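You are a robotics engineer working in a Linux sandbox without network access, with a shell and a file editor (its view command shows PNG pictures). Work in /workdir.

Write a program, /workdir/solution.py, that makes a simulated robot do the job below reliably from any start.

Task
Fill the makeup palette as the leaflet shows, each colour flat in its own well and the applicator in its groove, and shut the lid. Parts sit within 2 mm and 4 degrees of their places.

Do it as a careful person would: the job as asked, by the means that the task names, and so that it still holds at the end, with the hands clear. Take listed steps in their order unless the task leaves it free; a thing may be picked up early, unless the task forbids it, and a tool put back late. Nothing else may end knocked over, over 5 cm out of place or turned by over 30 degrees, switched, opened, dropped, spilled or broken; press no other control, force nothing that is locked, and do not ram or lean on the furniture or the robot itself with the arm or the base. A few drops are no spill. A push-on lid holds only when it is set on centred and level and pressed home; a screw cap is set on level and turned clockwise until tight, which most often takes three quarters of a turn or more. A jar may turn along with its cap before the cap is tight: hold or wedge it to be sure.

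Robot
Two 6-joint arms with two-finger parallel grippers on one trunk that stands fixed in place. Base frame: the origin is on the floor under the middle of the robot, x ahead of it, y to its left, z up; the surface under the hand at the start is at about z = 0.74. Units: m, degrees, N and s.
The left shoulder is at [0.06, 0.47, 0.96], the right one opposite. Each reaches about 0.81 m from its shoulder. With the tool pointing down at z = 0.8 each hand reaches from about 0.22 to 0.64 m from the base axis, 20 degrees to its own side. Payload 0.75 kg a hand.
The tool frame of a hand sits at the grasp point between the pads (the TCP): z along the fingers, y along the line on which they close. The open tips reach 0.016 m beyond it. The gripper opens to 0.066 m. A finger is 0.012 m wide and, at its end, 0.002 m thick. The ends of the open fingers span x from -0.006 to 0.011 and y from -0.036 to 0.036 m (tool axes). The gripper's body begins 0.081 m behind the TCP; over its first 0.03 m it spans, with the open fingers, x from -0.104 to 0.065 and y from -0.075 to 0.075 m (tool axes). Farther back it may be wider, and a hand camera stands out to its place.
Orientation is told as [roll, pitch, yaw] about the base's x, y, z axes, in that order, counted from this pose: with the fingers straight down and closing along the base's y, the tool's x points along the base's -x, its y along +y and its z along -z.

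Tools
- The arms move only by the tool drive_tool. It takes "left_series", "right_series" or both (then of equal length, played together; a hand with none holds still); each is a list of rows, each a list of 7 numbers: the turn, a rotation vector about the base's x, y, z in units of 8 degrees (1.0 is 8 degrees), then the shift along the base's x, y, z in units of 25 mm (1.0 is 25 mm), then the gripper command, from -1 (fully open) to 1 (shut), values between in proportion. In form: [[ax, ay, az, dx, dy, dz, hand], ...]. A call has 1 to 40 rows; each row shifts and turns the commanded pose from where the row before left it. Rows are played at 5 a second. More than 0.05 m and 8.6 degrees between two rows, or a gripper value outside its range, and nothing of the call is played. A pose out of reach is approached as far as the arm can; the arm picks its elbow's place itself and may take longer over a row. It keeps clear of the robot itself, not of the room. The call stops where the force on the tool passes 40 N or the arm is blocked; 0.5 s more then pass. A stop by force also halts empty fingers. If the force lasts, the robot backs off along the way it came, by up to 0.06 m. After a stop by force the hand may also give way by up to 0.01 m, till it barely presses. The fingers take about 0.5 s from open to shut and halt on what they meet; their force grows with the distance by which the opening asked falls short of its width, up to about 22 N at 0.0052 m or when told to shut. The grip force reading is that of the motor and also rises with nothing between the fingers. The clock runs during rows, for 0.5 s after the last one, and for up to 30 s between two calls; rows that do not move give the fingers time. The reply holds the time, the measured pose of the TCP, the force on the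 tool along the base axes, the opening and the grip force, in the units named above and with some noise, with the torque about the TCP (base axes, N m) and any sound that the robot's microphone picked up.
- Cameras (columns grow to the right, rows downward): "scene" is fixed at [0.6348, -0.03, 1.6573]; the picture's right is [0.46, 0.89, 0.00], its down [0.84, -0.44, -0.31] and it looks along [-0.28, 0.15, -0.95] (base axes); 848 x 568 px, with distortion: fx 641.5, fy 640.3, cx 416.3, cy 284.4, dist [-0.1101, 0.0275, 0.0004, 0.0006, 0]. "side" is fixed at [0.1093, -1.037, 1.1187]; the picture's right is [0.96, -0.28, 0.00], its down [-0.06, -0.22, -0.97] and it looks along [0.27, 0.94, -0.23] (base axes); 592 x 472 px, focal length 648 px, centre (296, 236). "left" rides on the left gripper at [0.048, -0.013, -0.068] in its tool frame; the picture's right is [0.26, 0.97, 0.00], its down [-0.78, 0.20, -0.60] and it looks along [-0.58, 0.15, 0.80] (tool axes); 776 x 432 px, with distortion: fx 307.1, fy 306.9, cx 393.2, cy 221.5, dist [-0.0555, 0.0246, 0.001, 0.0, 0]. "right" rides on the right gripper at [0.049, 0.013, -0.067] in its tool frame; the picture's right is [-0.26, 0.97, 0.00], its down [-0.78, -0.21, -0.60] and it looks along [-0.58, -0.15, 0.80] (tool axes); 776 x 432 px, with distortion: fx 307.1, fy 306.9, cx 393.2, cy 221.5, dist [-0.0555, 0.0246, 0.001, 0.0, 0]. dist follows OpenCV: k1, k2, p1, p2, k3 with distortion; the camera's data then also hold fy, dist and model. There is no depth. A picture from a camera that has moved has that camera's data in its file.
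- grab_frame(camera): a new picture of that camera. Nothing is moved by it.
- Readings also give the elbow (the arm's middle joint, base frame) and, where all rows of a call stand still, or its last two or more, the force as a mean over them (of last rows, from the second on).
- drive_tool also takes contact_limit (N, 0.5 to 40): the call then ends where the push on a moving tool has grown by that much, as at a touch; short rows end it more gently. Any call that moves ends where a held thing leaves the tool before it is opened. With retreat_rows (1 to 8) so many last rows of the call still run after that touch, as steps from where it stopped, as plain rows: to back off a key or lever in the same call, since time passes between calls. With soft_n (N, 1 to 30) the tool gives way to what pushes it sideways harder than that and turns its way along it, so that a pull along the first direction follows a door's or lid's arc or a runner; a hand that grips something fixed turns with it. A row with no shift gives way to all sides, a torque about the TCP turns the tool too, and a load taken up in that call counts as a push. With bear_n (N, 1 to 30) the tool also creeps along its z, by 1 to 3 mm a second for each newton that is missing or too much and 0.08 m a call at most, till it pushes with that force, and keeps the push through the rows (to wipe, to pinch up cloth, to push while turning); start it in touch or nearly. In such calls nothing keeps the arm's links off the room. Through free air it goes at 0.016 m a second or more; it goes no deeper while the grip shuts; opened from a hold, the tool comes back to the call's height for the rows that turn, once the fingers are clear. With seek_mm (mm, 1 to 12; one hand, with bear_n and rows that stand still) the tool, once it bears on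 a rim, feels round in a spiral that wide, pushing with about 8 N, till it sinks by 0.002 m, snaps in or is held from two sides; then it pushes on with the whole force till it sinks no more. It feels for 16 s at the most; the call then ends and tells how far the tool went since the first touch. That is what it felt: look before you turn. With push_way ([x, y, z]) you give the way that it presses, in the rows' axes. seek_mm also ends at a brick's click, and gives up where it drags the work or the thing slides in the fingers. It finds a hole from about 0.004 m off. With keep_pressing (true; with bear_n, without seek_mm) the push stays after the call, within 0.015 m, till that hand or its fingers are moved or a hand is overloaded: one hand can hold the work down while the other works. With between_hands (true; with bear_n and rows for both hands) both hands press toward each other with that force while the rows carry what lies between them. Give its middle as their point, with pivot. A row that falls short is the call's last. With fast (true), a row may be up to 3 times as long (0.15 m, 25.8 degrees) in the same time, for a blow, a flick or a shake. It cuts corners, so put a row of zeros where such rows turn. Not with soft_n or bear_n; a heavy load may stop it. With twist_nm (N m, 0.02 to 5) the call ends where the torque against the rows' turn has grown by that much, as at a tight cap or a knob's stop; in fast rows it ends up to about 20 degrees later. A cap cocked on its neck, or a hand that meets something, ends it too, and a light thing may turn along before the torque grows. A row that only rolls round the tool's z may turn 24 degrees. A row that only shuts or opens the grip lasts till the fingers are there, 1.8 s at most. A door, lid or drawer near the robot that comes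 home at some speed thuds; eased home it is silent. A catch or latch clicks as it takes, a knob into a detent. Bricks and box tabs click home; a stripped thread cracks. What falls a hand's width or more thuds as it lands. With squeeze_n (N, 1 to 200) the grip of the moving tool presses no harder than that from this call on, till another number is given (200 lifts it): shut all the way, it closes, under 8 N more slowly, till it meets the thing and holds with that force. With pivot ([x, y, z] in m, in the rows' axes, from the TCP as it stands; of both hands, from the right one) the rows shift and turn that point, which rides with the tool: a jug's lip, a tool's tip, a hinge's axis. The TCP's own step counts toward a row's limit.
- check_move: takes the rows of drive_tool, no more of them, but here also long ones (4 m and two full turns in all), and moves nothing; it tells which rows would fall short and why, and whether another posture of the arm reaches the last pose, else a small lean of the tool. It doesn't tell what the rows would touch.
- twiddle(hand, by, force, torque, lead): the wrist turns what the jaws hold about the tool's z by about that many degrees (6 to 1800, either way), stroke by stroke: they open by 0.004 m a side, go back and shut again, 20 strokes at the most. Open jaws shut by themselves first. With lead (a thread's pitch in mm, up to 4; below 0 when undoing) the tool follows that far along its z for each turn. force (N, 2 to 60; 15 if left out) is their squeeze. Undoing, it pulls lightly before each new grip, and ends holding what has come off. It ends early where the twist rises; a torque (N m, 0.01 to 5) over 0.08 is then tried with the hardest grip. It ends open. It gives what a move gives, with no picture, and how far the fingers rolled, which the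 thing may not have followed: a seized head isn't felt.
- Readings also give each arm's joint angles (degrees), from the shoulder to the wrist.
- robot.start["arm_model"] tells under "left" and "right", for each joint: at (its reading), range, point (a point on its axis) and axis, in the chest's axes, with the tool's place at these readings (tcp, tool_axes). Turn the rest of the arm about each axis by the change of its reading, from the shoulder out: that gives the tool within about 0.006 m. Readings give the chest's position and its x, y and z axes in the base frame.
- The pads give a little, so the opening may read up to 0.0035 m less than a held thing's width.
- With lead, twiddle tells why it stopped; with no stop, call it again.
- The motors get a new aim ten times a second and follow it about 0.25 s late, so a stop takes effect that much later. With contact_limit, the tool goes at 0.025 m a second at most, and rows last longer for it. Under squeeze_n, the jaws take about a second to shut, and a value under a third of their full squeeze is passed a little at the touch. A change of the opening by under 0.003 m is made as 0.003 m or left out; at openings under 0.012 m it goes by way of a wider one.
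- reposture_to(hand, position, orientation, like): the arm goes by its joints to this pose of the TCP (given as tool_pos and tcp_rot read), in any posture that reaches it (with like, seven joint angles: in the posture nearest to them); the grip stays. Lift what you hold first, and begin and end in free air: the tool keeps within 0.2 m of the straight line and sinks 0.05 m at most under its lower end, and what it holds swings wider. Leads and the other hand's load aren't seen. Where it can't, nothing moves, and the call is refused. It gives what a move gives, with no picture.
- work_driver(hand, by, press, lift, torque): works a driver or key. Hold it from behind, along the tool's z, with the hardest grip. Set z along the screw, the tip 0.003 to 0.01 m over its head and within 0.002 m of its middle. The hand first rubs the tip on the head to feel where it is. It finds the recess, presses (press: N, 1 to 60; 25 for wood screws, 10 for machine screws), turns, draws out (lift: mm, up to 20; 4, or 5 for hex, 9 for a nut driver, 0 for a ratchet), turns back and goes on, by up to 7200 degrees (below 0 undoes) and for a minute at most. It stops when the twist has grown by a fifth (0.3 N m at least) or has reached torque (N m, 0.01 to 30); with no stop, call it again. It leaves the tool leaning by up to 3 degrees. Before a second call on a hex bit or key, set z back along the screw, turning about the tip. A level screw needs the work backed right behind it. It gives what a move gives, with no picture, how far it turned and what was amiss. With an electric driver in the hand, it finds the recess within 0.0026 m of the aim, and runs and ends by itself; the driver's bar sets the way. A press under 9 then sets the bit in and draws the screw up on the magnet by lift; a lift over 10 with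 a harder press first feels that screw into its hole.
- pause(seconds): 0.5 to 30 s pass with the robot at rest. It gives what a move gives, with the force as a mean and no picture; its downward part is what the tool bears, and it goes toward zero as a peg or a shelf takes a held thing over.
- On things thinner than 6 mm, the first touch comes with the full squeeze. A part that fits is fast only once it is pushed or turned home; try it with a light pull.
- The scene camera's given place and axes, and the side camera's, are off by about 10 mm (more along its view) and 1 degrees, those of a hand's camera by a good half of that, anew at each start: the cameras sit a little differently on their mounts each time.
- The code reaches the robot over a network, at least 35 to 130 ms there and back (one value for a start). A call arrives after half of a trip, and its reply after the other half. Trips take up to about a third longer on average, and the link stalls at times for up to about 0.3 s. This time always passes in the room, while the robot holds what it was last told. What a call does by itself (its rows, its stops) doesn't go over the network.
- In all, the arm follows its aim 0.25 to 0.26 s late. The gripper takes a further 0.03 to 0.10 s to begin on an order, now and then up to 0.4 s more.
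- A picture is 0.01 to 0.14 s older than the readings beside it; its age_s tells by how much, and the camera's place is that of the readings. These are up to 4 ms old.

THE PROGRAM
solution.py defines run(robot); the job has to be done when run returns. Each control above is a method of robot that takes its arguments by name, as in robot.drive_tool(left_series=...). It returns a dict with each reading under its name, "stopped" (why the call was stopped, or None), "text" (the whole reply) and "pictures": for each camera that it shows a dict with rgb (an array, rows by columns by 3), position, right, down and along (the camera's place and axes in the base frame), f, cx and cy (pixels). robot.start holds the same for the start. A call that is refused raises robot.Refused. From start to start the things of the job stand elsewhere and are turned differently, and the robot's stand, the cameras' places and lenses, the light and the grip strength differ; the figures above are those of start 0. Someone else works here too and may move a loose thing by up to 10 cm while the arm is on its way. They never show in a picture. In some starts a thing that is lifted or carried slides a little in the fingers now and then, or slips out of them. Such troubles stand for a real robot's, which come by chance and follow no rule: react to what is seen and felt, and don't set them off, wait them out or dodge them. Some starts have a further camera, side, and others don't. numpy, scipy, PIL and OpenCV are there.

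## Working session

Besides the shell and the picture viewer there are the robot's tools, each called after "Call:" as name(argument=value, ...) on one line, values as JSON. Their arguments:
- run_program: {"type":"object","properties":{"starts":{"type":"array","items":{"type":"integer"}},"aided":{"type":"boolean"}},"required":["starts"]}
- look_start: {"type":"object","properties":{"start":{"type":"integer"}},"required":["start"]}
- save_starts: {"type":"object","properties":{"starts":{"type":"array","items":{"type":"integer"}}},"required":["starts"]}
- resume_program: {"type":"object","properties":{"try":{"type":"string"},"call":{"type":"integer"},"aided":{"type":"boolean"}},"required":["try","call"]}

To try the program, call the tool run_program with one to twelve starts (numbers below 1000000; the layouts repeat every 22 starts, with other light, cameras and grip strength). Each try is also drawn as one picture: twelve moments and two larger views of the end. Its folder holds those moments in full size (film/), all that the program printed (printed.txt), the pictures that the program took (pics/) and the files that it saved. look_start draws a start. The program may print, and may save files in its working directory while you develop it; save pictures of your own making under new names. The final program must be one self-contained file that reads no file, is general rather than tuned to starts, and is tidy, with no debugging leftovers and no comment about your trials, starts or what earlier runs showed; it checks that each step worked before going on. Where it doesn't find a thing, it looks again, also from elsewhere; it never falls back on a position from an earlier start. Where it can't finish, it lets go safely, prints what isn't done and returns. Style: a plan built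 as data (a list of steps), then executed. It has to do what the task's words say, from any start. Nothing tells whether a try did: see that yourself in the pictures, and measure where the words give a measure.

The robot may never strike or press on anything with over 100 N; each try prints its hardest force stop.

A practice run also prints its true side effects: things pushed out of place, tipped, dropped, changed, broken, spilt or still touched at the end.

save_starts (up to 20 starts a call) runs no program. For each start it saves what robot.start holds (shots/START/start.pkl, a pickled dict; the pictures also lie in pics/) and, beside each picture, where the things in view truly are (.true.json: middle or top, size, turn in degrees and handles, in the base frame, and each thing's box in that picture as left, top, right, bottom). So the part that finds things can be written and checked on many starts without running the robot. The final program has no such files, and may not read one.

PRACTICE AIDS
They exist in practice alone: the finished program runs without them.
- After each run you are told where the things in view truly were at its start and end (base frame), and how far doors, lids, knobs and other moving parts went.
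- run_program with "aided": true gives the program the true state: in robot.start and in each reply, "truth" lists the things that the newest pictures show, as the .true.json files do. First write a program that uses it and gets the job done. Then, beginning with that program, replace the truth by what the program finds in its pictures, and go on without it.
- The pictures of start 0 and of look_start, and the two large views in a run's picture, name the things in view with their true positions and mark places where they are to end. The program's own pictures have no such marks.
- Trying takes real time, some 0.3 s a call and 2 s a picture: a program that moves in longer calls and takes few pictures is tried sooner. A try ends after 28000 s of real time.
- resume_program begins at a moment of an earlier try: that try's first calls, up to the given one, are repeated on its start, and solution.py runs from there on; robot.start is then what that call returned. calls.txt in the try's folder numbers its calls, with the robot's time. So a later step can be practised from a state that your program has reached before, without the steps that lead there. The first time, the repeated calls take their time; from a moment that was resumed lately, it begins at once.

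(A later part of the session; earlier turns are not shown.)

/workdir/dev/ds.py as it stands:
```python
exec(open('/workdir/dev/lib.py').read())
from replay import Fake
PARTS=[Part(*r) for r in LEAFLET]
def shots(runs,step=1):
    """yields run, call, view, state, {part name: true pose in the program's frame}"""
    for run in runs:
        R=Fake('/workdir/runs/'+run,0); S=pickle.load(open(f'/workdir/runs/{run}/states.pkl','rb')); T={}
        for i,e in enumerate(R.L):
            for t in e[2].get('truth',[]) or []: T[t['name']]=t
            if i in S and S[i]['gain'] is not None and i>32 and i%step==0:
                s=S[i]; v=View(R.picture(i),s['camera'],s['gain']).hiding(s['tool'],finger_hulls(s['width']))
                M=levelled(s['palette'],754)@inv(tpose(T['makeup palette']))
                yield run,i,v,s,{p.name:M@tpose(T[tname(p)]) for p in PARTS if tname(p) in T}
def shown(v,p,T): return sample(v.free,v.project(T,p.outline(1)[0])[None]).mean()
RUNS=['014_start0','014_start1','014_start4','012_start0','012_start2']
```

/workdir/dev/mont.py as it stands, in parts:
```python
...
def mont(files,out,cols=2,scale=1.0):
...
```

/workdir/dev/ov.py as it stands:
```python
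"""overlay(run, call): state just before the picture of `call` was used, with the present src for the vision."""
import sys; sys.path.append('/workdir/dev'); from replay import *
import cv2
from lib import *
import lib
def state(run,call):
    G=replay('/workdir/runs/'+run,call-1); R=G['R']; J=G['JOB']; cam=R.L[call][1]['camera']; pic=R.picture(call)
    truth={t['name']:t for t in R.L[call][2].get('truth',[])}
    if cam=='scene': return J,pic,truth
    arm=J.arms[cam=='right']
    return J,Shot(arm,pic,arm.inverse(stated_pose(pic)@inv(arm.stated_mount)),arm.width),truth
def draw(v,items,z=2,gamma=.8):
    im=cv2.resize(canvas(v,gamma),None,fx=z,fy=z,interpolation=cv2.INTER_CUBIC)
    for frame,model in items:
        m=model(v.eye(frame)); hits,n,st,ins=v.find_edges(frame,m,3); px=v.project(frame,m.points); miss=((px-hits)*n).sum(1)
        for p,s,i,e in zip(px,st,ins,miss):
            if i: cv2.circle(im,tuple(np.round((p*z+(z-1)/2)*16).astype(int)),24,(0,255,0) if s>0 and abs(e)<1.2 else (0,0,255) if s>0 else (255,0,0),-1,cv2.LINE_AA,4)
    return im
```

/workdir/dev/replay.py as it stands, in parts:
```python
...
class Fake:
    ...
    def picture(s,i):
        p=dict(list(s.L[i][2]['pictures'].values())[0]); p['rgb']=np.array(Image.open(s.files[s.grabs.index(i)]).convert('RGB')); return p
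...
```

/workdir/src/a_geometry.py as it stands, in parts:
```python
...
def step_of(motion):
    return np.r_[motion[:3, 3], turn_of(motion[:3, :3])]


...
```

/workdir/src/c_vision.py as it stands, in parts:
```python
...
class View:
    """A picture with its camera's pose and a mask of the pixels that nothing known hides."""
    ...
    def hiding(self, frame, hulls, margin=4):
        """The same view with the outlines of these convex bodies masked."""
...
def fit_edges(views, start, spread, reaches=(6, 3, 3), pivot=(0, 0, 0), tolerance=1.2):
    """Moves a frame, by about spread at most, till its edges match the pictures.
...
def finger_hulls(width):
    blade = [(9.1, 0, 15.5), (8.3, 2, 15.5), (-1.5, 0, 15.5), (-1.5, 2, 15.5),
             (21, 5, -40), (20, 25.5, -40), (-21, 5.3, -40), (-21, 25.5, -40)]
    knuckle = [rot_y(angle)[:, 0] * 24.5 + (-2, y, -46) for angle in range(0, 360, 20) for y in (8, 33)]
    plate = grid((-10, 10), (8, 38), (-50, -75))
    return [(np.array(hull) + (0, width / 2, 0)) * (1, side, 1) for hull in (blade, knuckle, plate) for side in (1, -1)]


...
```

```bash
cd /workdir; grep -v "^ " runs/015_start0/debug.txt | grep -v "scene palette" | awk '/grasp highlighter/{f=1} f' | head -44 | sed 's/ palette \[.*//' | cut -c1-200
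```

```text
[405] grasp highlighter right [  1.  26. 363.] [ 1. 26.  0.] 0.8 [495.32 -63.68 757.1 ]
[425] grip [1.18 0.85 0.35] now [2.32 1.2  0.47] width 42.9
[430] moved
[430] palette 0.78 206 [-0.03  1.04  0.82 -0.92  0.1   0.27]
[436] at release: free 2.8 missing [-0.13  0.79 -0.41] entered -0.5
[436] TRUTH highlighter pan [-1.  1.  7.] tilt 0 yaw -1.0
[438] palette 0.75 205 [ 0.17  0.22  0.02  0.16 -0.04  0.01]
[463] at release: free 2.4 missing [-0.73  0.12 -0.52] entered 0.1
[463] TRUTH highlighter pan [-1.  1.  6.] tilt 0 yaw 0.0
[465] palette 0.79 213 [-0.38  0.22 -0.16  0.05  0.    0.09]
[487] at release: free 2.1 missing [-0.52  0.03 -0.76] entered -2.5
[487] TRUTH highlighter pan [-2.  2.  9.] tilt 0 yaw 0.0
[489] palette 0.76 191 [-0.09  0.34 -0.02  0.01 -0.01  0.16]
[509] at release: free 1.8 missing [-0.44  0.29 -1.51] entered -0.9
[509] TRUTH highlighter pan [-1.  1.  7.] tilt 1 yaw 0.0
[509] MISHAP Mishap("the highlighter doesn't go into its well")
[528] set down [-0.54 -0.11 -0.53] 1.7
[530] grasp highlighter right [  1.  34. 363.] [ 1. 34.  1.] 1.5 [496.86 -63.37 756.92]
[545] grip [ 0.93 -0.17  0.72] now [0.66 0.51 0.49] width 42.9
[570] at release: free 3.2 missing [-0.93 -0.09 -0.42] entered 0.2
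[570] TRUTH highlighter pan [0. 1. 7.] tilt 1 yaw -1.0
[582] at release: free 2.9 missing [-0.15  0.83 -0.08] entered 0.7
[582] TRUTH highlighter pan [0. 1. 7.] tilt 1 yaw 0.0
[604] at release: free 2.9 missing [-0.68  0.11 -0.56] entered 0.1
[604] TRUTH highlighter pan [-1.  0.  7.] tilt 1 yaw -1.0
[619] at release: free 2.8 missing [ 0.06  0.59 -0.22] entered 0.3
[619] TRUTH highlighter pan [-1.  0.  7.] tilt 1 yaw 0.0
[619] MISHAP Mishap("the highlighter doesn't go into its well")
[634] set down [ 0.67 -0.6   0.42] 1.0
[636] grasp highlighter right [  1.  26. 363.] [ 1. 26.  0.] 2.4 [495.62 -63.16 757.03]
[652] grip [-0.44  0.54 -0.37] now [-0.54  0.44 -0.37] width 42.9
[657] moved
[657] palette 0.84 196 [ 0.79  0.84  1.79 -2.19  0.18  0.57]
[673] at release: free 3.6 missing [0.53 0.6  0.05] entered 1.1
[673] TRUTH highlighter pan [0. 0. 5.] tilt 0 yaw 0.0
[675] palette 0.76 204 [-0.74 -0.18 -0.82  1.28 -0.04 -0.4 ]
[693] at release: free 3.1 missing [-0.49  0.49 -0.28] entered 0.5
[693] TRUTH highlighter pan [-1.  0.  5.] tilt 2 yaw 0.0
[695] palette 0.77 183 [-0.06  0.24 -0.05 -0.05 -0.01  0.18]
[706] at release: free 3.2 missing [ 0.19  0.74 -0.28] entered 0.3
[706] TRUTH highlighter pan [0. 1. 6.] tilt 4 yaw 0.0
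[708] moved
[708] palette 0.83 195 [-0.8   0.72  0.84 -0.96 -0.08  0.56]
[726] at release: free 3.1 missing [-0.9   0.3  -0.07] entered 0.4
```

```bash
cd /workdir; grep "^ *\[4[23][0-9]\]" runs/015_start0/debug.txt | awk '/\[428\]|\[429\]|\[43/' | cut -c1-230 | head -30; grep -h "lie " runs/015_start0/debug.txt | cut -c1-120 | head -12; cat > dev/ovs.py <<'E'
"""ovs.py run call... : palette model (state after the look) over the picture"""
exec(open('/workdir/dev/ds.py').read())
exec("def draw"+open('/workdir/dev/ov.py').read().split("def draw")[1])
def load(run,call):
    R=Fake('/workdir/runs/'+run,0); S=pickle.load(open(f'/workdir/runs/{run}/states.pkl','rb')); call=max(k for k in S if k<=call); s=S[call]
    v=View(R.picture(call),s['camera'],np.ones(3) if s['gain'] is None else s['gain']).hiding(s['tool'],finger_hulls(s['width']))
    for p,x in zip(PARTS,s['seated']): p.seated=x
    return v,s,call
if __name__=='__main__':
    ims=[]
    for c in sys.argv[2:]:
        v,s,c=load(sys.argv[1],int(c)); m=partial(palette_edges,PARTS); f=fit_edges({v:m},s['palette'],(4,4,4,1.5,1.5,1.5),(8,5,3,3),tolerance=1.6)
        print(c,f.support,step_of(inv(s['palette'])@f.pose)); ims.append(draw(v,[(f.pose,m)],2 if len(sys.argv)<4 else 1))
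    mont(ims,'tmp/m.png',2)
E
python3 dev/ovs.py 015_start0 430
```

```text
  [428] held [(1.0, 46, array([-0.08, -0.08,  0.64,  0.03,  0.02,  0.05])), (0.98, 45, array([-0.04, -0.02,  1.41, -1.06,  0.03,  0.  ]))]
  [428] palette fit 0.9 264
  [428] palette 0.9 264 [ 0.33 -0.74 -0.13  0.08  0.16 -0.11]
  [430] held [(1.0, 46, array([-0.02, -0.13,  0.62,  0.04,  0.05, -0.12])), (0.96, 44, array([ 0.  , -0.42,  5.02, 12.04,  0.06, -0.25]))]
  [430] palette fit 0.78 205
  [430] palette fit 0.78 206
[430] moved palette [ 0.26  0.23  0.91 -1.33  0.23  0.18]
[430] palette 0.78 206 [-0.03  1.04  0.82 -0.92  0.1   0.27]
  [430] sink [ 2.39  1.83 -2.25] [ 0.25  0.64  0.41 -0.18 -0.2   0.32]
  [431] sink [-1.09 -1.98 -3.59] [-0.2   0.47  0.15  0.01  0.   -0.27]
  [432] sink [-0.13  0.79 -0.41] [-0.26  0.52  0.31  0.51  0.49 -0.33]
  [432] press 2.07
  [433] press 3.23
  [434] press 2.74
[436] at release: free 2.8 missing [-0.13  0.79 -0.41] entered -0.5
[436] TRUTH highlighter pan [-1.  1.  7.] tilt 0 yaw -1.0 palette [0.458, -0.01, 0.748] -90.0
  [438] held [(0.98, 45, array([-0.07,  0.22,  0.35,  0.04,  0.09, -0.14])), (1.0, 46, array([-0.1 , -0.11,  1.89, 12.63,  0.09, -0.14]))]
  [438] palette fit 0.76 206
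  [438] palette fit 0.75 205
[438] palette 0.75 205 [ 0.17  0.22  0.02  0.16 -0.04  0.01]
  [438] sink [-0.66 -1.95 -8.17] [-0.28 -0.8  -0.42  0.19  0.3  -0.4 ]
  [439] sink [ 0.15 -0.47 -7.24] [-0.32  0.53  0.32  0.19  0.05 -0.25]
[67] lie white 1.0 80 [-0.4  -0.36 -0.15  3.24 -1.29 -0.01] highest 0.6
[117] lie yellow 1.0 76 [-0.48 -0.34 -0.04 -0.01 -0.75 -0.  ] highest 0.1
[172] lie orange 1.0 76 [ 0.21  0.22 -0.13 -0.76  0.24 -0.  ] highest 0.0
[209] lie red 1.0 76 [-0.17  0.35 -0.48 -0.42 -0.8  -0.  ] highest -0.3
[248] lie purple 1.0 76 [ 0.21  0.39 -0.4  -0.89 -0.49 -0.  ] highest -0.2
[285] lie blue 1.0 76 [-0.47 -0.49  0.08 -0.81 -0.63 -0.  ] highest 0.3
[323] lie green 1.0 76 [ 0.23  0.44 -0.15 -0.82 -0.07 -0.  ] highest 0.0
[363] lie brown 1.0 76 [-0.43  0.42 -0.41 -0.74  1.13  0.  ] highest -0.1
[405] lie black 1.0 76 [-0.33  0.43 -0.43 -0.44  1.1   0.  ] highest -0.2
[788] lie highlighter 1.0 132 [ 0.71 -0.06  1.16 -0.33 -0.12 -0.12] highest 1.3
[926] lie blusher 1.0 132 [-0.04  0.2   1.24 -1.25 -0.91  0.25] highest 1.8
[1305] lie bronzer 1.0 132 [-0.38  0.05  0.87  0.41 -0.58  0.42] highest 1.2
430 0.7323943661971831 [ 0.23  0.32  1.07 -1.29  0.07  0.29]
```

View /workdir/tmp/m.png

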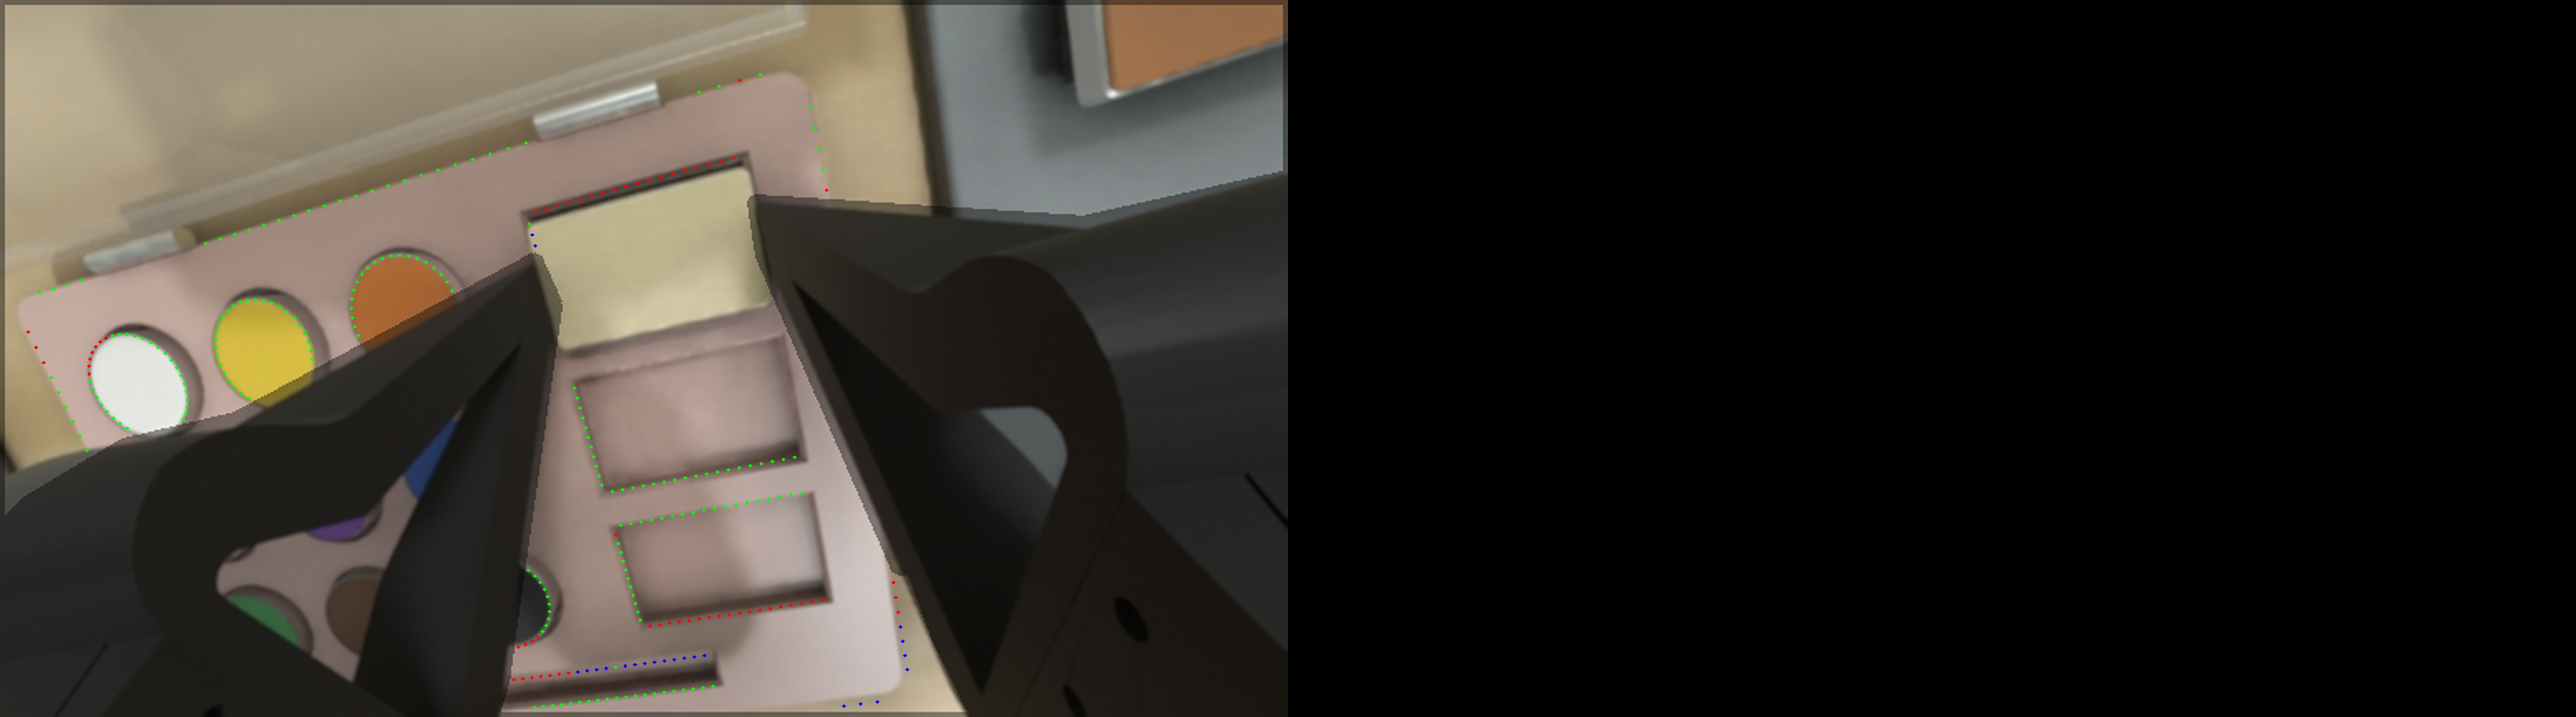

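```bash
cd /workdir; ls; wc -l src/* dev/hook.py; ls runs | tail -20; cat build.sh
```

```text
__pycache__
build.sh
dev
pics
runs
shots
solution.py
src
start0
tmp
   90 src/a_geometry.py
   81 src/b_things.py
  353 src/c_vision.py
  217 src/d_arm.py
  218 src/e_sight.py
  120 src/f_routes.py
  525 src/g_job.py
   44 dev/hook.py
 1648 total
006_start0
007_start0
007_start12
007_start21
008_start0
009_start0
010_start0
011_start0
012_start0
012_start2
013_start0
013_start8
014_start0
014_start1
014_start15
014_start4
015_start0
015_start1
015_start15
015_start4
cat src/[a-z]_*.py dev/hook.py > solution.py && python3 -m py_compile solution.py && echo built
```

```bash
cd /workdir; cat src/a_geometry.py src/b_things.py
```

```text
"""Fills the makeup palette as its leaflet shows and shuts the lid.

Lengths are in millimetres and angles in degrees; poses are 4 x 4 matrices.
"""
import copy
from collections import namedtuple
from contextlib import suppress
from functools import partial
from itertools import product

import cv2
import numpy as np
from numpy.linalg import inv, norm
from scipy.spatial.transform import Rotation


# ---------------------------------------------------------------- poses

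UP = np.array([0, 0, 1.0])


def pose(position=(0, 0, 0), rotation=np.eye(3)):
    matrix = np.eye(4)
    matrix[:3, :3], matrix[:3, 3] = rotation, position
    return matrix


def rot_z(angle):
    c, s = np.cos(np.radians(angle)), np.sin(np.radians(angle))
    return np.array([[c, -s, 0], [s, c, 0], [0, 0, 1]])


def rot_y(angle):
    c, s = np.cos(np.radians(angle)), np.sin(np.radians(angle))
    return np.array([[c, 0, s], [0, 1, 0], [-s, 0, c]])


def turned(vector):
    return Rotation.from_rotvec(vector, degrees=True).as_matrix()


def turn_of(rotation):
    return Rotation.from_matrix(rotation).as_rotvec(degrees=True)


def carry(frame, points):
    return np.asarray(points, float) @ frame[:3, :3].T + frame[:3, 3]


def nudge(step, pivot=(0, 0, 0)):
    """The motion that shifts by step[:3] and turns by step[3:] about the pivot."""
    rotation = turned(step[3:])
    return pose(np.asarray(step[:3]) + pivot - rotation @ pivot, rotation)


def step_of(motion):
    return np.r_[motion[:3, 3], turn_of(motion[:3, :3])]


def yaw_of(frame):
    return np.degrees(np.arctan2(frame[1, 0], frame[0, 0]))


def lean_of(frame):
    return np.degrees(np.arccos(np.clip(frame[2, 2], -1, 1)))


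def levelled(frame, height):
    return pose((*frame[:2, 3], height), rot_z(yaw_of(frame)))


def apart(one, other):
    return norm((one - other)[:2, 3])


def wrap(angle, period=360):
    return (angle + period / 2) % period - period / 2


def grid(*axes):
    return np.stack(np.meshgrid(*axes, indexing="ij"), -1).reshape(-1, len(axes)).astype(float)


def unit(vectors):
    return vectors / np.maximum(np.linalg.norm(vectors, axis=-1, keepdims=True), 1e-9)


def jacobian(function, at):
    value = function(at)
    return np.stack([(function(at + step) - value) / 0.01 for step in 0.01 * np.eye(len(at))], 1)


# ---------------------------------------------------------------- the things of the job
# The palette's frame lies in the middle of its top face: x to the right, y toward the hinge.
# A part's frame lies in the middle of its top face, x along its longer side.

TABLE, WORK_MIDDLE = 740.0, (470.0, 0.0)
PALETTE_HALF, PALETTE_HEIGHT, PALETTE_COLOUR = (94.7, 70.9), 14.0, (204, 172, 159)
HINGE_X, HINGE_Y, LID_RISE, LID_LENGTH, LID_OPEN = 57.0, 72.0, 5.0, 146.0, 113.0
PART_HEIGHT, RIM_WIDTH, WELL_DEPTH, WELL_PLAY = 8.0, 0.7, 5.0, 0.65
RAIL_LEVEL = TABLE + 24

ROUND, OBLONG, STICK = (13.0, 13.0), (22.0, 13.0), (50.0, 4.0)

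# The leaflet, in its order: name, half sizes, middle of the well, colour in white light.
LEAFLET = [
    ("white", ROUND, (-68, 44), (255, 255, 255)),
    ("yellow", ROUND, (-32, 44), (250, 212, 62)),
    ("orange", ROUND, (4, 44), (199, 107, 47)),
    ("red", ROUND, (-68, 8), (168, 58, 53)),
    ("purple", ROUND, (-32, 8), (107, 66, 140)),
    ("blue", ROUND, (4, 8), (55, 91, 164)),
    ("green", ROUND, (-68, -28), (73, 153, 83)),
    ("brown", ROUND, (-32, -28), (82, 58, 43)),
    ("black", ROUND, (4, -28), (51, 51, 51)),
    ("highlighter", OBLONG, (58, 44), (255, 245, 205)),
    ("blusher", OBLONG, (58, 8), (255, 168, 203)),
    ("bronzer", OBLONG, (58, -28), (165, 108, 67)),
    ("applicator", STICK, (0, -56.5), (50, 50, 50)),
]


class Part:
    def __init__(self, name, half, well, colour):
        self.name, self.half, self.colour = name, half, np.array(colour, float)
        self.well = pose((*well, 0))
        self.seat = pose((*well, PART_HEIGHT - WELL_DEPTH))
        self.pose = None        # where it was last seen, in the base frame
        self.seated = None      # its pose in the palette's frame, once it lies in its well
        self.tried, self.not_at = [], []    # the stances in which it was reached for; places that proved empty

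    def outline(self, grow=0.0, spacing=2.5):
        return outline(np.add(self.half, grow), self.half == ROUND, spacing)

    def hull(self, grow=0.0):
        rim = self.outline(grow)[0]
        return np.vstack([rim + (0, 0, grow), rim - (0, 0, PART_HEIGHT + grow)])

    def twin(self, frame, yaw):
        """Of the poses in which the part looks the same, the one nearest to this yaw."""
        turn = yaw - yaw_of(frame)
        return frame @ pose(rotation=rot_z(turn if self.half == ROUND else 180 * round(turn / 180)))

    def width_across(self, frame, heading):
        return 2 * self.half[int(abs(wrap(heading - yaw_of(frame), 180)) < 45)]


def outline(half, is_round=False, spacing=2.5, corner=2.0):
    """Points round a circle or a rectangle, and their outward normals."""
    if is_round:
        angles = np.linspace(0, 2 * np.pi, int(2 * np.pi * half[0] / spacing), endpoint=False)
        normals = np.c_[np.cos(angles), np.sin(angles), 0 * angles]
        return normals * half[0], normals
    points, normals = [], []
    for quarter in range(4):
        out, along = rot_z(90 * quarter).T[:2]
        span = half[1 - quarter % 2] - corner
        steps = np.linspace(-span, span, int(2 * span / spacing) + 2)
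        points.append(out * half[quarter % 2] + np.outer(steps, along))
        normals.append(np.tile(out, (len(steps), 1)))
    return np.vstack(points), np.vstack(normals)


def off_palette(palette, points):
    """How far the points lie outside the palette, seen from above."""
    return (abs(carry(inv(palette), points))[..., :2] - PALETTE_HALF).max(-1)


def lid_frame(palette, angle):
    """The frame at the lid's hinged edge: the lid runs along -y and its outer face looks along z."""
    return palette @ pose((0, HINGE_Y, 0), turned((-angle, 0, 0))) @ pose((0, 0, LID_RISE))
```

```bash
cd /workdir; cat src/c_vision.py
```

```text
# ---------------------------------------------------------------- pictures

Edges = namedtuple("Edges", "points tangents colours")    # the colour rises toward the left of the tangent
Fit = namedtuple("Fit", "pose support count information")

HALF_SHADE = 0.33
DARKER, BLUER = -unit(np.ones(3)), unit(np.array([0.1, -0.3, 0.95]))


def edges(points, tangents, colour):
    return Edges(points, np.broadcast_to(tangents, points.shape), np.broadcast_to(colour, points.shape))


def joined(pieces):
    return Edges(*map(np.vstack, zip(*pieces)))


def sample(image, pixels):
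    flat = pixels.reshape(-1, pixels.shape[-2], 2).astype(np.float32)
    pieces = [cv2.remap(image, flat[i:i + 30000], None, cv2.INTER_LINEAR) for i in range(0, len(flat), 30000)]
    return np.concatenate(pieces).reshape(pixels.shape[:-1] + image.shape[2:])


def tint(rgb):
    """Brightness, redness and blueness on a log scale."""
    logs = np.log(np.maximum(rgb, 0) + 8)
    return np.stack([logs.mean(-1), logs[..., 0] - logs[..., 1], logs[..., 2] - logs[..., 1]], -1)


def stated_pose(picture):
    u, _, v = np.linalg.svd(np.array([picture["right"], picture["down"], picture["along"]], float).T)
    return pose(1000 * np.asarray(picture["position"]), u @ v)


class View:
    """A picture with its camera's pose and a mask of the pixels that nothing known hides."""

    def __init__(self, picture, camera_pose, gain=np.ones(3)):
        self.pose, self.gain = camera_pose, gain
        self.rgb = cv2.GaussianBlur(np.asarray(picture["rgb"], np.float32), (0, 0), 0.7) * np.float32(gain)
        self.focal = np.array([picture["f"], picture.get("fy", picture["f"])], float)
        self.centre = np.array([picture["cx"], picture["cy"]], float)
        self.distortion = np.array(picture.get("dist", np.zeros(5)), float)
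        self.free = np.pad(np.ones(np.subtract(self.rgb.shape[:2], 6), np.float32), 3)

    def project(self, frame, points):
        seen = carry(inv(self.pose) @ frame, points)
        x, y = np.moveaxis(seen[..., :2] / np.maximum(seen[..., 2:], 1), -1, 0)
        k1, k2, p1, p2, k3 = self.distortion
        r = np.minimum(x * x + y * y, 2.5)
        scale = 1 + r * (k1 + r * (k2 + r * k3))
        shear = np.where(r < 2.5, 2 * (p1 * y + p2 * x), 0)
        return np.stack([x * (scale + shear) + p2 * r, y * (scale + shear) + p1 * r], -1) * self.focal + self.centre

    def eye(self, frame):
        return carry(inv(frame), self.pose[:3, 3])

    def hiding(self, frame, hulls, margin=4):
        """The same view with the outlines of these convex bodies masked."""
        view = copy.copy(self)
        view.free = self.free.copy()
        for hull in hulls:
            corners = cv2.convexHull(np.clip(self.project(frame, hull), -9000, 9000).round().astype(np.int32))
            cv2.fillConvexPoly(view.free, corners, 0)
            cv2.polylines(view.free, [corners], True, 0, 2 * margin)
        return view

    def colour_at(self, frame, points):
        pixels = self.project(frame, points)[None]
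        shown = sample(self.free, pixels)[0] > 0.99
        return np.median(sample(self.rgb, pixels)[0][shown], 0) if shown.sum() >= 4 else None

    def from_above(self, centre, half, cell):
        """The picture laid onto the level plane through centre: colours, mask and each cell's place."""
        steps = np.arange(-half, half + cell / 2, cell)
        places = (grid(steps, steps, [0]) + centre).reshape(len(steps), len(steps), 3)
        pixels = self.project(np.eye(4), places)
        return sample(self.rgb, pixels), sample(self.free, pixels), places

    def across(self, frame, model):
        """Where the edges fall in the picture, and their normals there."""
        pixels = self.project(frame, model.points)
        along = unit(self.project(frame, model.points + 0.1 * model.tangents) - pixels)
        return pixels, np.c_[along[:, 1], -along[:, 0]]

    def find_edges(self, frame, model, reach):
        """Looks across each edge for its step of colour: pixels, normals, strengths, and which are in sight."""
        pixels, normals = self.across(frame, model)
        offsets = np.arange(-reach - 1, reach + 1.1, 0.5)
        lines = pixels[:, None] + offsets[:, None] * normals[:, None]
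        colours, free = sample(self.rgb, lines), sample(self.free, lines)
        levels = (colours * model.colours[:, None]).sum(2)
        steps = (levels[:, 2:] - levels[:, :-2]) / (norm(colours, axis=2).max(1)[:, None] + 20)
        steps, offsets = steps * (free[:, 1:-1] > 0.99), offsets[1:-1]
        is_peak = steps[:, 1:-1] >= np.maximum(steps[:, :-2], steps[:, 2:])
        best = (is_peak * (steps * np.exp(-0.5 * (offsets / reach) ** 2))[:, 1:-1]).argmax(1) + 1
        before, peak, after = (steps[np.arange(len(best)), best + i] for i in (-1, 0, 1))
        in_sight = free[:, abs(np.arange(free.shape[1]) - free.shape[1] // 2) <= 4].min(1) > 0.99
        clear = in_sight & (peak >= np.maximum(before, after)) & (peak > 0.012)
        offset = offsets[best] + clear * 0.25 * (after - before) / np.maximum(2 * peak - before - after, 1e-9)
        return pixels + offset[:, None] * normals, normals, clear * np.clip(peak / 0.04, 0, 1), in_sight


def fit_edges(views, start, spread, reaches=(6, 3, 3), pivot=(0, 0, 0), tolerance=1.2):
    """Moves a frame, by about spread at most, till its edges match the pictures.

    views maps each View to a function that gives the edges to be seen from an eye point."""
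    step, stiffness = np.zeros(6), np.diag(1 / np.square(spread))
    for reach in reaches:
        frame = start @ nudge(step, pivot)
        models = [model(view.eye(frame)) for view, model in views.items()]
        found = [view.find_edges(frame, seen, reach) for view, seen in zip(views, models)]
        hits, normals, strength, in_sight = map(np.concatenate, zip(*found))

        def misses(trial):
            moved = start @ nudge(trial, pivot)
            pixels = np.vstack([view.project(moved, seen.points) for view, seen in zip(views, models)])
            return np.where(in_sight, ((pixels - hits) * normals).sum(1), 0)

        slopes = jacobian(misses, step)
        for _ in range(5):
            miss = misses(step)
            weighted = slopes.T * (2 * strength / (1 + (5 * miss / reach) ** 2))
            step = step - np.linalg.solve(weighted @ slopes + stiffness, weighted @ miss + stiffness @ step)
    matched = (strength > 0) & (abs(misses(step)) < tolerance)
    return Fit(start @ nudge(step, pivot), matched.sum() / max(in_sight.sum(), 1), int(matched.sum()), weighted @ slopes)


def likely_poses(view, frames, model, shifts, blur, count):
    """Tries every frame at every shift and returns the few, well apart, at which the edges agree best."""
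    logs = cv2.GaussianBlur(np.log(view.rgb + 10), (0, 0), blur)
    slopes = [cv2.Sobel(logs, -1, *axis) * view.free[..., None] * (blur / 8) for axis in ((1, 0), (0, 1))]
    scores = []
    for frame in frames:
        seen = model(view.eye(frame))
        seen = Edges(*(field[::1 + len(field) // 200] for field in seen))
        normals, pixels = view.across(frame, seen)[1], view.project(frame, seen.points + shifts[:, None])
        rise = sum((sample(slope, pixels) * seen.colours).sum(2) * normals[:, i] for i, slope in enumerate(slopes))
        scores.append(np.tanh(rise / 0.08).sum(1))
    scores, chosen = np.array(scores), []
    for _ in range(count):
        i, j = np.unravel_index(scores.argmax(), scores.shape)
        chosen.append(frames[i] @ pose(shifts[j]))
        alike = [abs(wrap(yaw_of(frame) - yaw_of(frames[i]))) < 10 for frame in frames]
        scores[np.ix_(alike, norm(shifts - shifts[j], axis=1) < 7)] = -np.inf
    return chosen


# ---------------------------------------------------------------- what the fingers, parts and palette look like

def finger_edges(width, _eye):
    """The outline of both fingertips as the hand's camera sees it, in the tool frame."""
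    lines = [((13.6, 12.8, -10.5), (8.3, 1.7, 15.5), 12), ((9.1, 0, 15.5), (-1.5, 0, 15.5), 8),
             ((-1.5, 0, 15.5), (-14.3, 3.45, -20.5), 16)]
    pieces = []
    for side in (1, -1):
        for start, end, count in lines:
            points = np.linspace(start, end, count + 4)[2:-2] + (0, width / 2, 0)
            pieces.append(edges(points * (1, side, 1), unit(np.subtract(end, start)) * (side, 1, side), DARKER))
    return joined(pieces)


def finger_hulls(width):
    blade = [(9.1, 0, 15.5), (8.3, 2, 15.5), (-1.5, 0, 15.5), (-1.5, 2, 15.5),
             (21, 5, -40), (20, 25.5, -40), (-21, 5.3, -40), (-21, 25.5, -40)]
    knuckle = [rot_y(angle)[:, 0] * 24.5 + (-2, y, -46) for angle in range(0, 360, 20) for y in (8, 33)]
    plate = grid((-10, 10), (8, 38), (-50, -75))
    return [(np.array(hull) + (0, width / 2, 0)) * (1, side, 1) for hull in (blade, knuckle, plate) for side in (1, -1)]


def left_of(normals):
    return np.cross(UP, normals)


def part_edges(part, eye):
    if part.half == STICK:
        return applicator_edges(eye)
    level = part.colour.mean()
    points, normals = part.outline(-RIM_WIDTH if level < 250 else -0.2, 2.0)    # white merges with the bright rim
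    return edges(points, left_of(normals), unit(part.colour - level + 0.05 * (level - 150)))


def silhouette(middle, half, radius, eye, count):
    """Points and tangents round a box with rounded edges as it is seen from eye."""
    toward = unit(eye - middle)
    aside = unit(np.cross(toward, (1, 0, 0)))
    angles = np.radians(np.arange(7.5, 375, 15))[:, None]
    normals = np.cos(angles) * aside + np.sin(angles) * np.cross(toward, aside)
    corners = middle + np.sign(normals) * np.subtract(half, radius) + radius * normals
    way = np.r_[0, np.cumsum(norm(np.diff(corners, axis=0), axis=1))]
    marks = np.linspace(0, way[-1], count, endpoint=False)
    points, ahead = (np.stack([np.interp(marks + on, way, axis) for axis in corners.T], 1) for on in (0, 0.05))
    return points, unit(ahead - points)


def applicator_edges(eye):
    """The outline of the black handle and the two white tips, without their joints and their shaded undersides."""
    pieces = []
    handle, tip = ((34, 3.4, 3.4), 1.5, DARKER), ((8, 4, 4), 3.8, -DARKER)
    for middle, (half, radius, colour) in ((0, handle), (-42, tip), (42, tip)):
        points, tangents = silhouette((middle, 0, -4), half, radius, eye, 30)
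        lit = np.cross(tangents, unit(eye - points))[:, 2] > -0.3
        used = lit & (abs(abs(points[:, 0]) - 34) > 3)
        pieces.append(edges(points[used], tangents[used], colour))
    return joined(pieces)


def palette_edges(parts, eye):
    """The palette's rim, its empty wells and the parts that lie in the others."""
    points, normals = outline(PALETTE_HALF, spacing=4, corner=8)
    plain = (normals[:, 1] < 0.5) | (abs(abs(points[:, 0]) - HINGE_X) > 16)
    pieces = [edges(points[plain], left_of(normals[plain]), BLUER)]
    for part in parts:
        if part.seated is not None:
            seen = part_edges(part, carry(inv(part.seated), eye))
            pieces.append(edges(carry(part.seated, seen.points), seen.tangents @ part.seated[:3, :3].T, seen.colours))
            continue
        points, normals = part.outline(WELL_PLAY)
        points = carry(part.well, points)
        facing = (unit(points - eye) * normals).sum(1)
        wall, brim = facing > 0.15, facing < -0.3       # the far side shows its wall, the near side its brim
        points = points - np.outer(wall, (0, 0, 0.8)) + 0.55 * brim[:, None] * normals
        pieces.append(edges(points[wall | brim], left_of(normals[wall | brim]), DARKER))
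    return joined(pieces)


# ---------------------------------------------------------------- finding things

def colour_distance(rgb, colour, shade=0.0):
    """How unlike rgb is to the colour as it looks in so much shade."""
    wanted = tint(colour) - (shade, 0, 0)
    slack = 0.09 + 0.2 * norm(wanted[..., 1:], axis=-1, keepdims=True)
    return norm((tint(rgb) - wanted) / np.where([True, False, False], 0.4, slack), axis=-1)


def peaks(scores, places, count, apart):
    """The indices of the highest scores, of which no two lie closer than apart."""
    scores, chosen = scores.copy(), []
    for _ in range(count):
        index = np.unravel_index(scores.argmax(), scores.shape)
        chosen.append((index, scores[index]))
        scores[..., norm(places - places[index[-2:]], axis=2) < apart] = -np.inf
    return chosen


def part_guesses(view, part, centre, radius, count=5, cell=1.5):
    """Level poses within radius of centre at which a patch has the part's colour and shape."""
    rgb, free, places = view.from_above(centre, radius + part.half[0] + 6, cell)
    ground = np.float32(cv2.medianBlur(np.uint8(np.clip(rgb, 0, 255)), 37))
    stands_out = np.clip(colour_distance(rgb, ground) / 0.6 - 0.3, 0, 1) * free

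    def likeness(colour):
        return np.float32(np.exp(-0.25 * colour_distance(rgb, colour) ** 2) * stands_out)

    def patch(yaw, half, at=0.0):
        steps = cell * np.arange(-(part.half[0] + 6) // cell, (part.half[0] + 6) // cell + 1.5)
        x, y, _ = abs(grid(steps, steps, [0]) @ rot_z(yaw) - (at, 0, 0)).T
        beyond = np.hypot(x, y) - half[0] if half == ROUND else np.maximum(x - half[0], y - half[1])
        inside, around = beyond < -1, (beyond > 1) & (beyond < 5)
        return np.float32(inside / inside.sum() - around / around.sum()).reshape(len(steps), -1)

    body = likeness(part.colour)
    yaws = {ROUND: [0], OBLONG: range(0, 180, 10), STICK: range(0, 180, 4)}[part.half]
    if part.half == STICK:
        tips = likeness(np.array([225.0, 222, 215]))
        scores = [np.minimum(*(cv2.filter2D(tips, -1, patch(yaw, (7.5, 4), end)) for end in (-42.5, 42.5)))
                  + cv2.filter2D(body, -1, patch(yaw, (35, 4))) for yaw in yaws]
    else:
        scores = [cv2.filter2D(body, -1, patch(yaw, part.half)) for yaw in yaws]
    scores = np.where(norm(places - centre, axis=2) <= radius, np.array(scores), 0)
    return [pose(places[index[1:]], rot_z(yaws[index[0]]))
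            for index, score in peaks(scores, places, count, 12) if score > 0.12]


def has_colour(view, part, frame):
    """Whether the face at this pose is more like the part than like any other of its shape."""
    seen = view.colour_at(frame, grid(*(np.linspace(-0.6 * half, 0.6 * half, 7) for half in part.half), [0]))
    if seen is None:
        return False
    distance, name = min((colour_distance(seen, np.array(colour), HALF_SHADE), name)
                         for name, half, _, colour in LEAFLET if half == part.half)
    return name == part.name and distance < 2.8


def near_guesses(view, part, expected):
    """The expected pose, and poses around it at which the edges or the colour suggest the part."""
    shifts = grid(*[np.arange(-12, 13, 1.5)] * 2, [0])
    return [expected, *likely_poses(view, [expected], partial(part_edges, part), shifts, 1.5, 2),
            *part_guesses(view, part, expected[:3, 3], 18, 1, 1.0)]


def part_finds(view, part, guesses):
    """The poses, fitted from these guesses, at which the view shows the part; the clearest first."""
    views, fits = {view: partial(part_edges, part)}, []
    sharp = 0.6 if part.name == "black" else 1.0       # the shadow of a pan looks much like the black one
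    for guess in guesses:
        if norm((view.pose - guess)[:3, 3]) < 400:
            flat, leaning = (fit_edges(views, guess, (15, 15, 12, lean, lean, 8), (10, 6, 3, 3), tolerance=sharp)
                             for lean in (0.3, 10))
            fits.append(leaning if flat.support < 0.85 and leaning.support > flat.support + 0.12 else flat)
        else:
            fits.append(fit_edges(views, guess, (5, 5, 0.1, 0.1, 0.1, 8), (3, 2)))
    return [fit.pose for fit in sorted(fits, key=lambda fit: -fit.count) if shows(view, part, fit)]


def shows(view, part, fit):
    whole = len(part_edges(part, view.eye(fit.pose)).points)
    return fit.support > 0.75 and fit.count > 0.4 * whole and has_colour(view, part, fit.pose)


def palette_guesses(view, parts, centre, radius):
    """Poses of the palette, turned any way, on the most rose-coloured areas within radius of centre."""
    rgb, free, places = view.from_above(centre, radius, 4.0)
    _, red, blue = np.moveaxis(tint(rgb), -1, 0)
    usable = (free > 0.99) & (rgb.max(2) > 0.6 * np.median(rgb.max(2)[free > 0.99]))
    rose = np.float32(np.clip(red + blue - np.median((red + blue)[usable]), 0, 0.12) * usable)
    shifts = grid(np.arange(-24, 25, 4), np.arange(-24, 25, 4), [0])
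    cell = norm(view.pose[:3, 3] - centre) / view.focal[0]
    for index, _ in peaks(cv2.GaussianBlur(rose, (0, 0), 11), places, 3, 90):
        frames = [pose(places[index], rot_z(yaw)) for yaw in range(0, 360, 5)]
        yield likely_poses(view, frames, partial(palette_edges, parts), shifts, 2.2 / cell, 4)


class Table:
    """The table from above: how far each place is from the nearest board or edge, and where the leaflet stands."""

    CELL, HALF = 4.0, 400.0

    def __init__(self, view, palette, last_row):
        self.last_row = last_row        # the leaflet stands behind the last row of parts
        rgb, free, places = view.from_above(np.array([*WORK_MIDDLE, TABLE]), self.HALF, self.CELL)
        bright, red, blue = np.moveaxis(tint(cv2.GaussianBlur(rgb, (0, 0), 0.7)), -1, 0)
        shown, behind = free > 0.99, places[..., 0] > last_row + 35
        yellow = red - blue > np.percentile((red - blue)[shown & behind], 85) - 0.23
        lit = np.median(bright[shown & yellow & ~behind])
        own = off_palette(palette, places) < 14
        bare = own | shown & (yellow & (bright > lit - 0.9) | ~behind & (bright > lit + 0.1))
        self.gaps = self.CELL * cv2.distanceTransform(cv2.medianBlur(np.uint8(bare), 3), cv2.DIST_L2, 5)
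        paper = np.uint8(shown & behind & ~yellow & ~own)
        for operation, size in ((cv2.MORPH_OPEN, 3), (cv2.MORPH_CLOSE, 9), (cv2.MORPH_OPEN, 15)):
            paper = cv2.morphologyEx(paper, operation, np.ones((size, size)))
        foot = np.where(paper, places[..., 0], 2000).min(0)
        self.marks, self.foot = places[0, :, 1], cv2.erode(foot[None], np.ones((1, 13)))[0]

    def gap(self, points):
        cells = (np.asarray(points)[:, :2] - WORK_MIDDLE + self.HALF) / self.CELL
        return sample(self.gaps, cells[None, :, ::-1]).min()

    def before_leaflet(self, points):
        """How far the points are in front of the leaflet, which leans back."""
        return (np.interp(points[:, 1], self.marks, self.foot) + 0.3 * (points[:, 2] - TABLE) - points[:, 0]).min()
```

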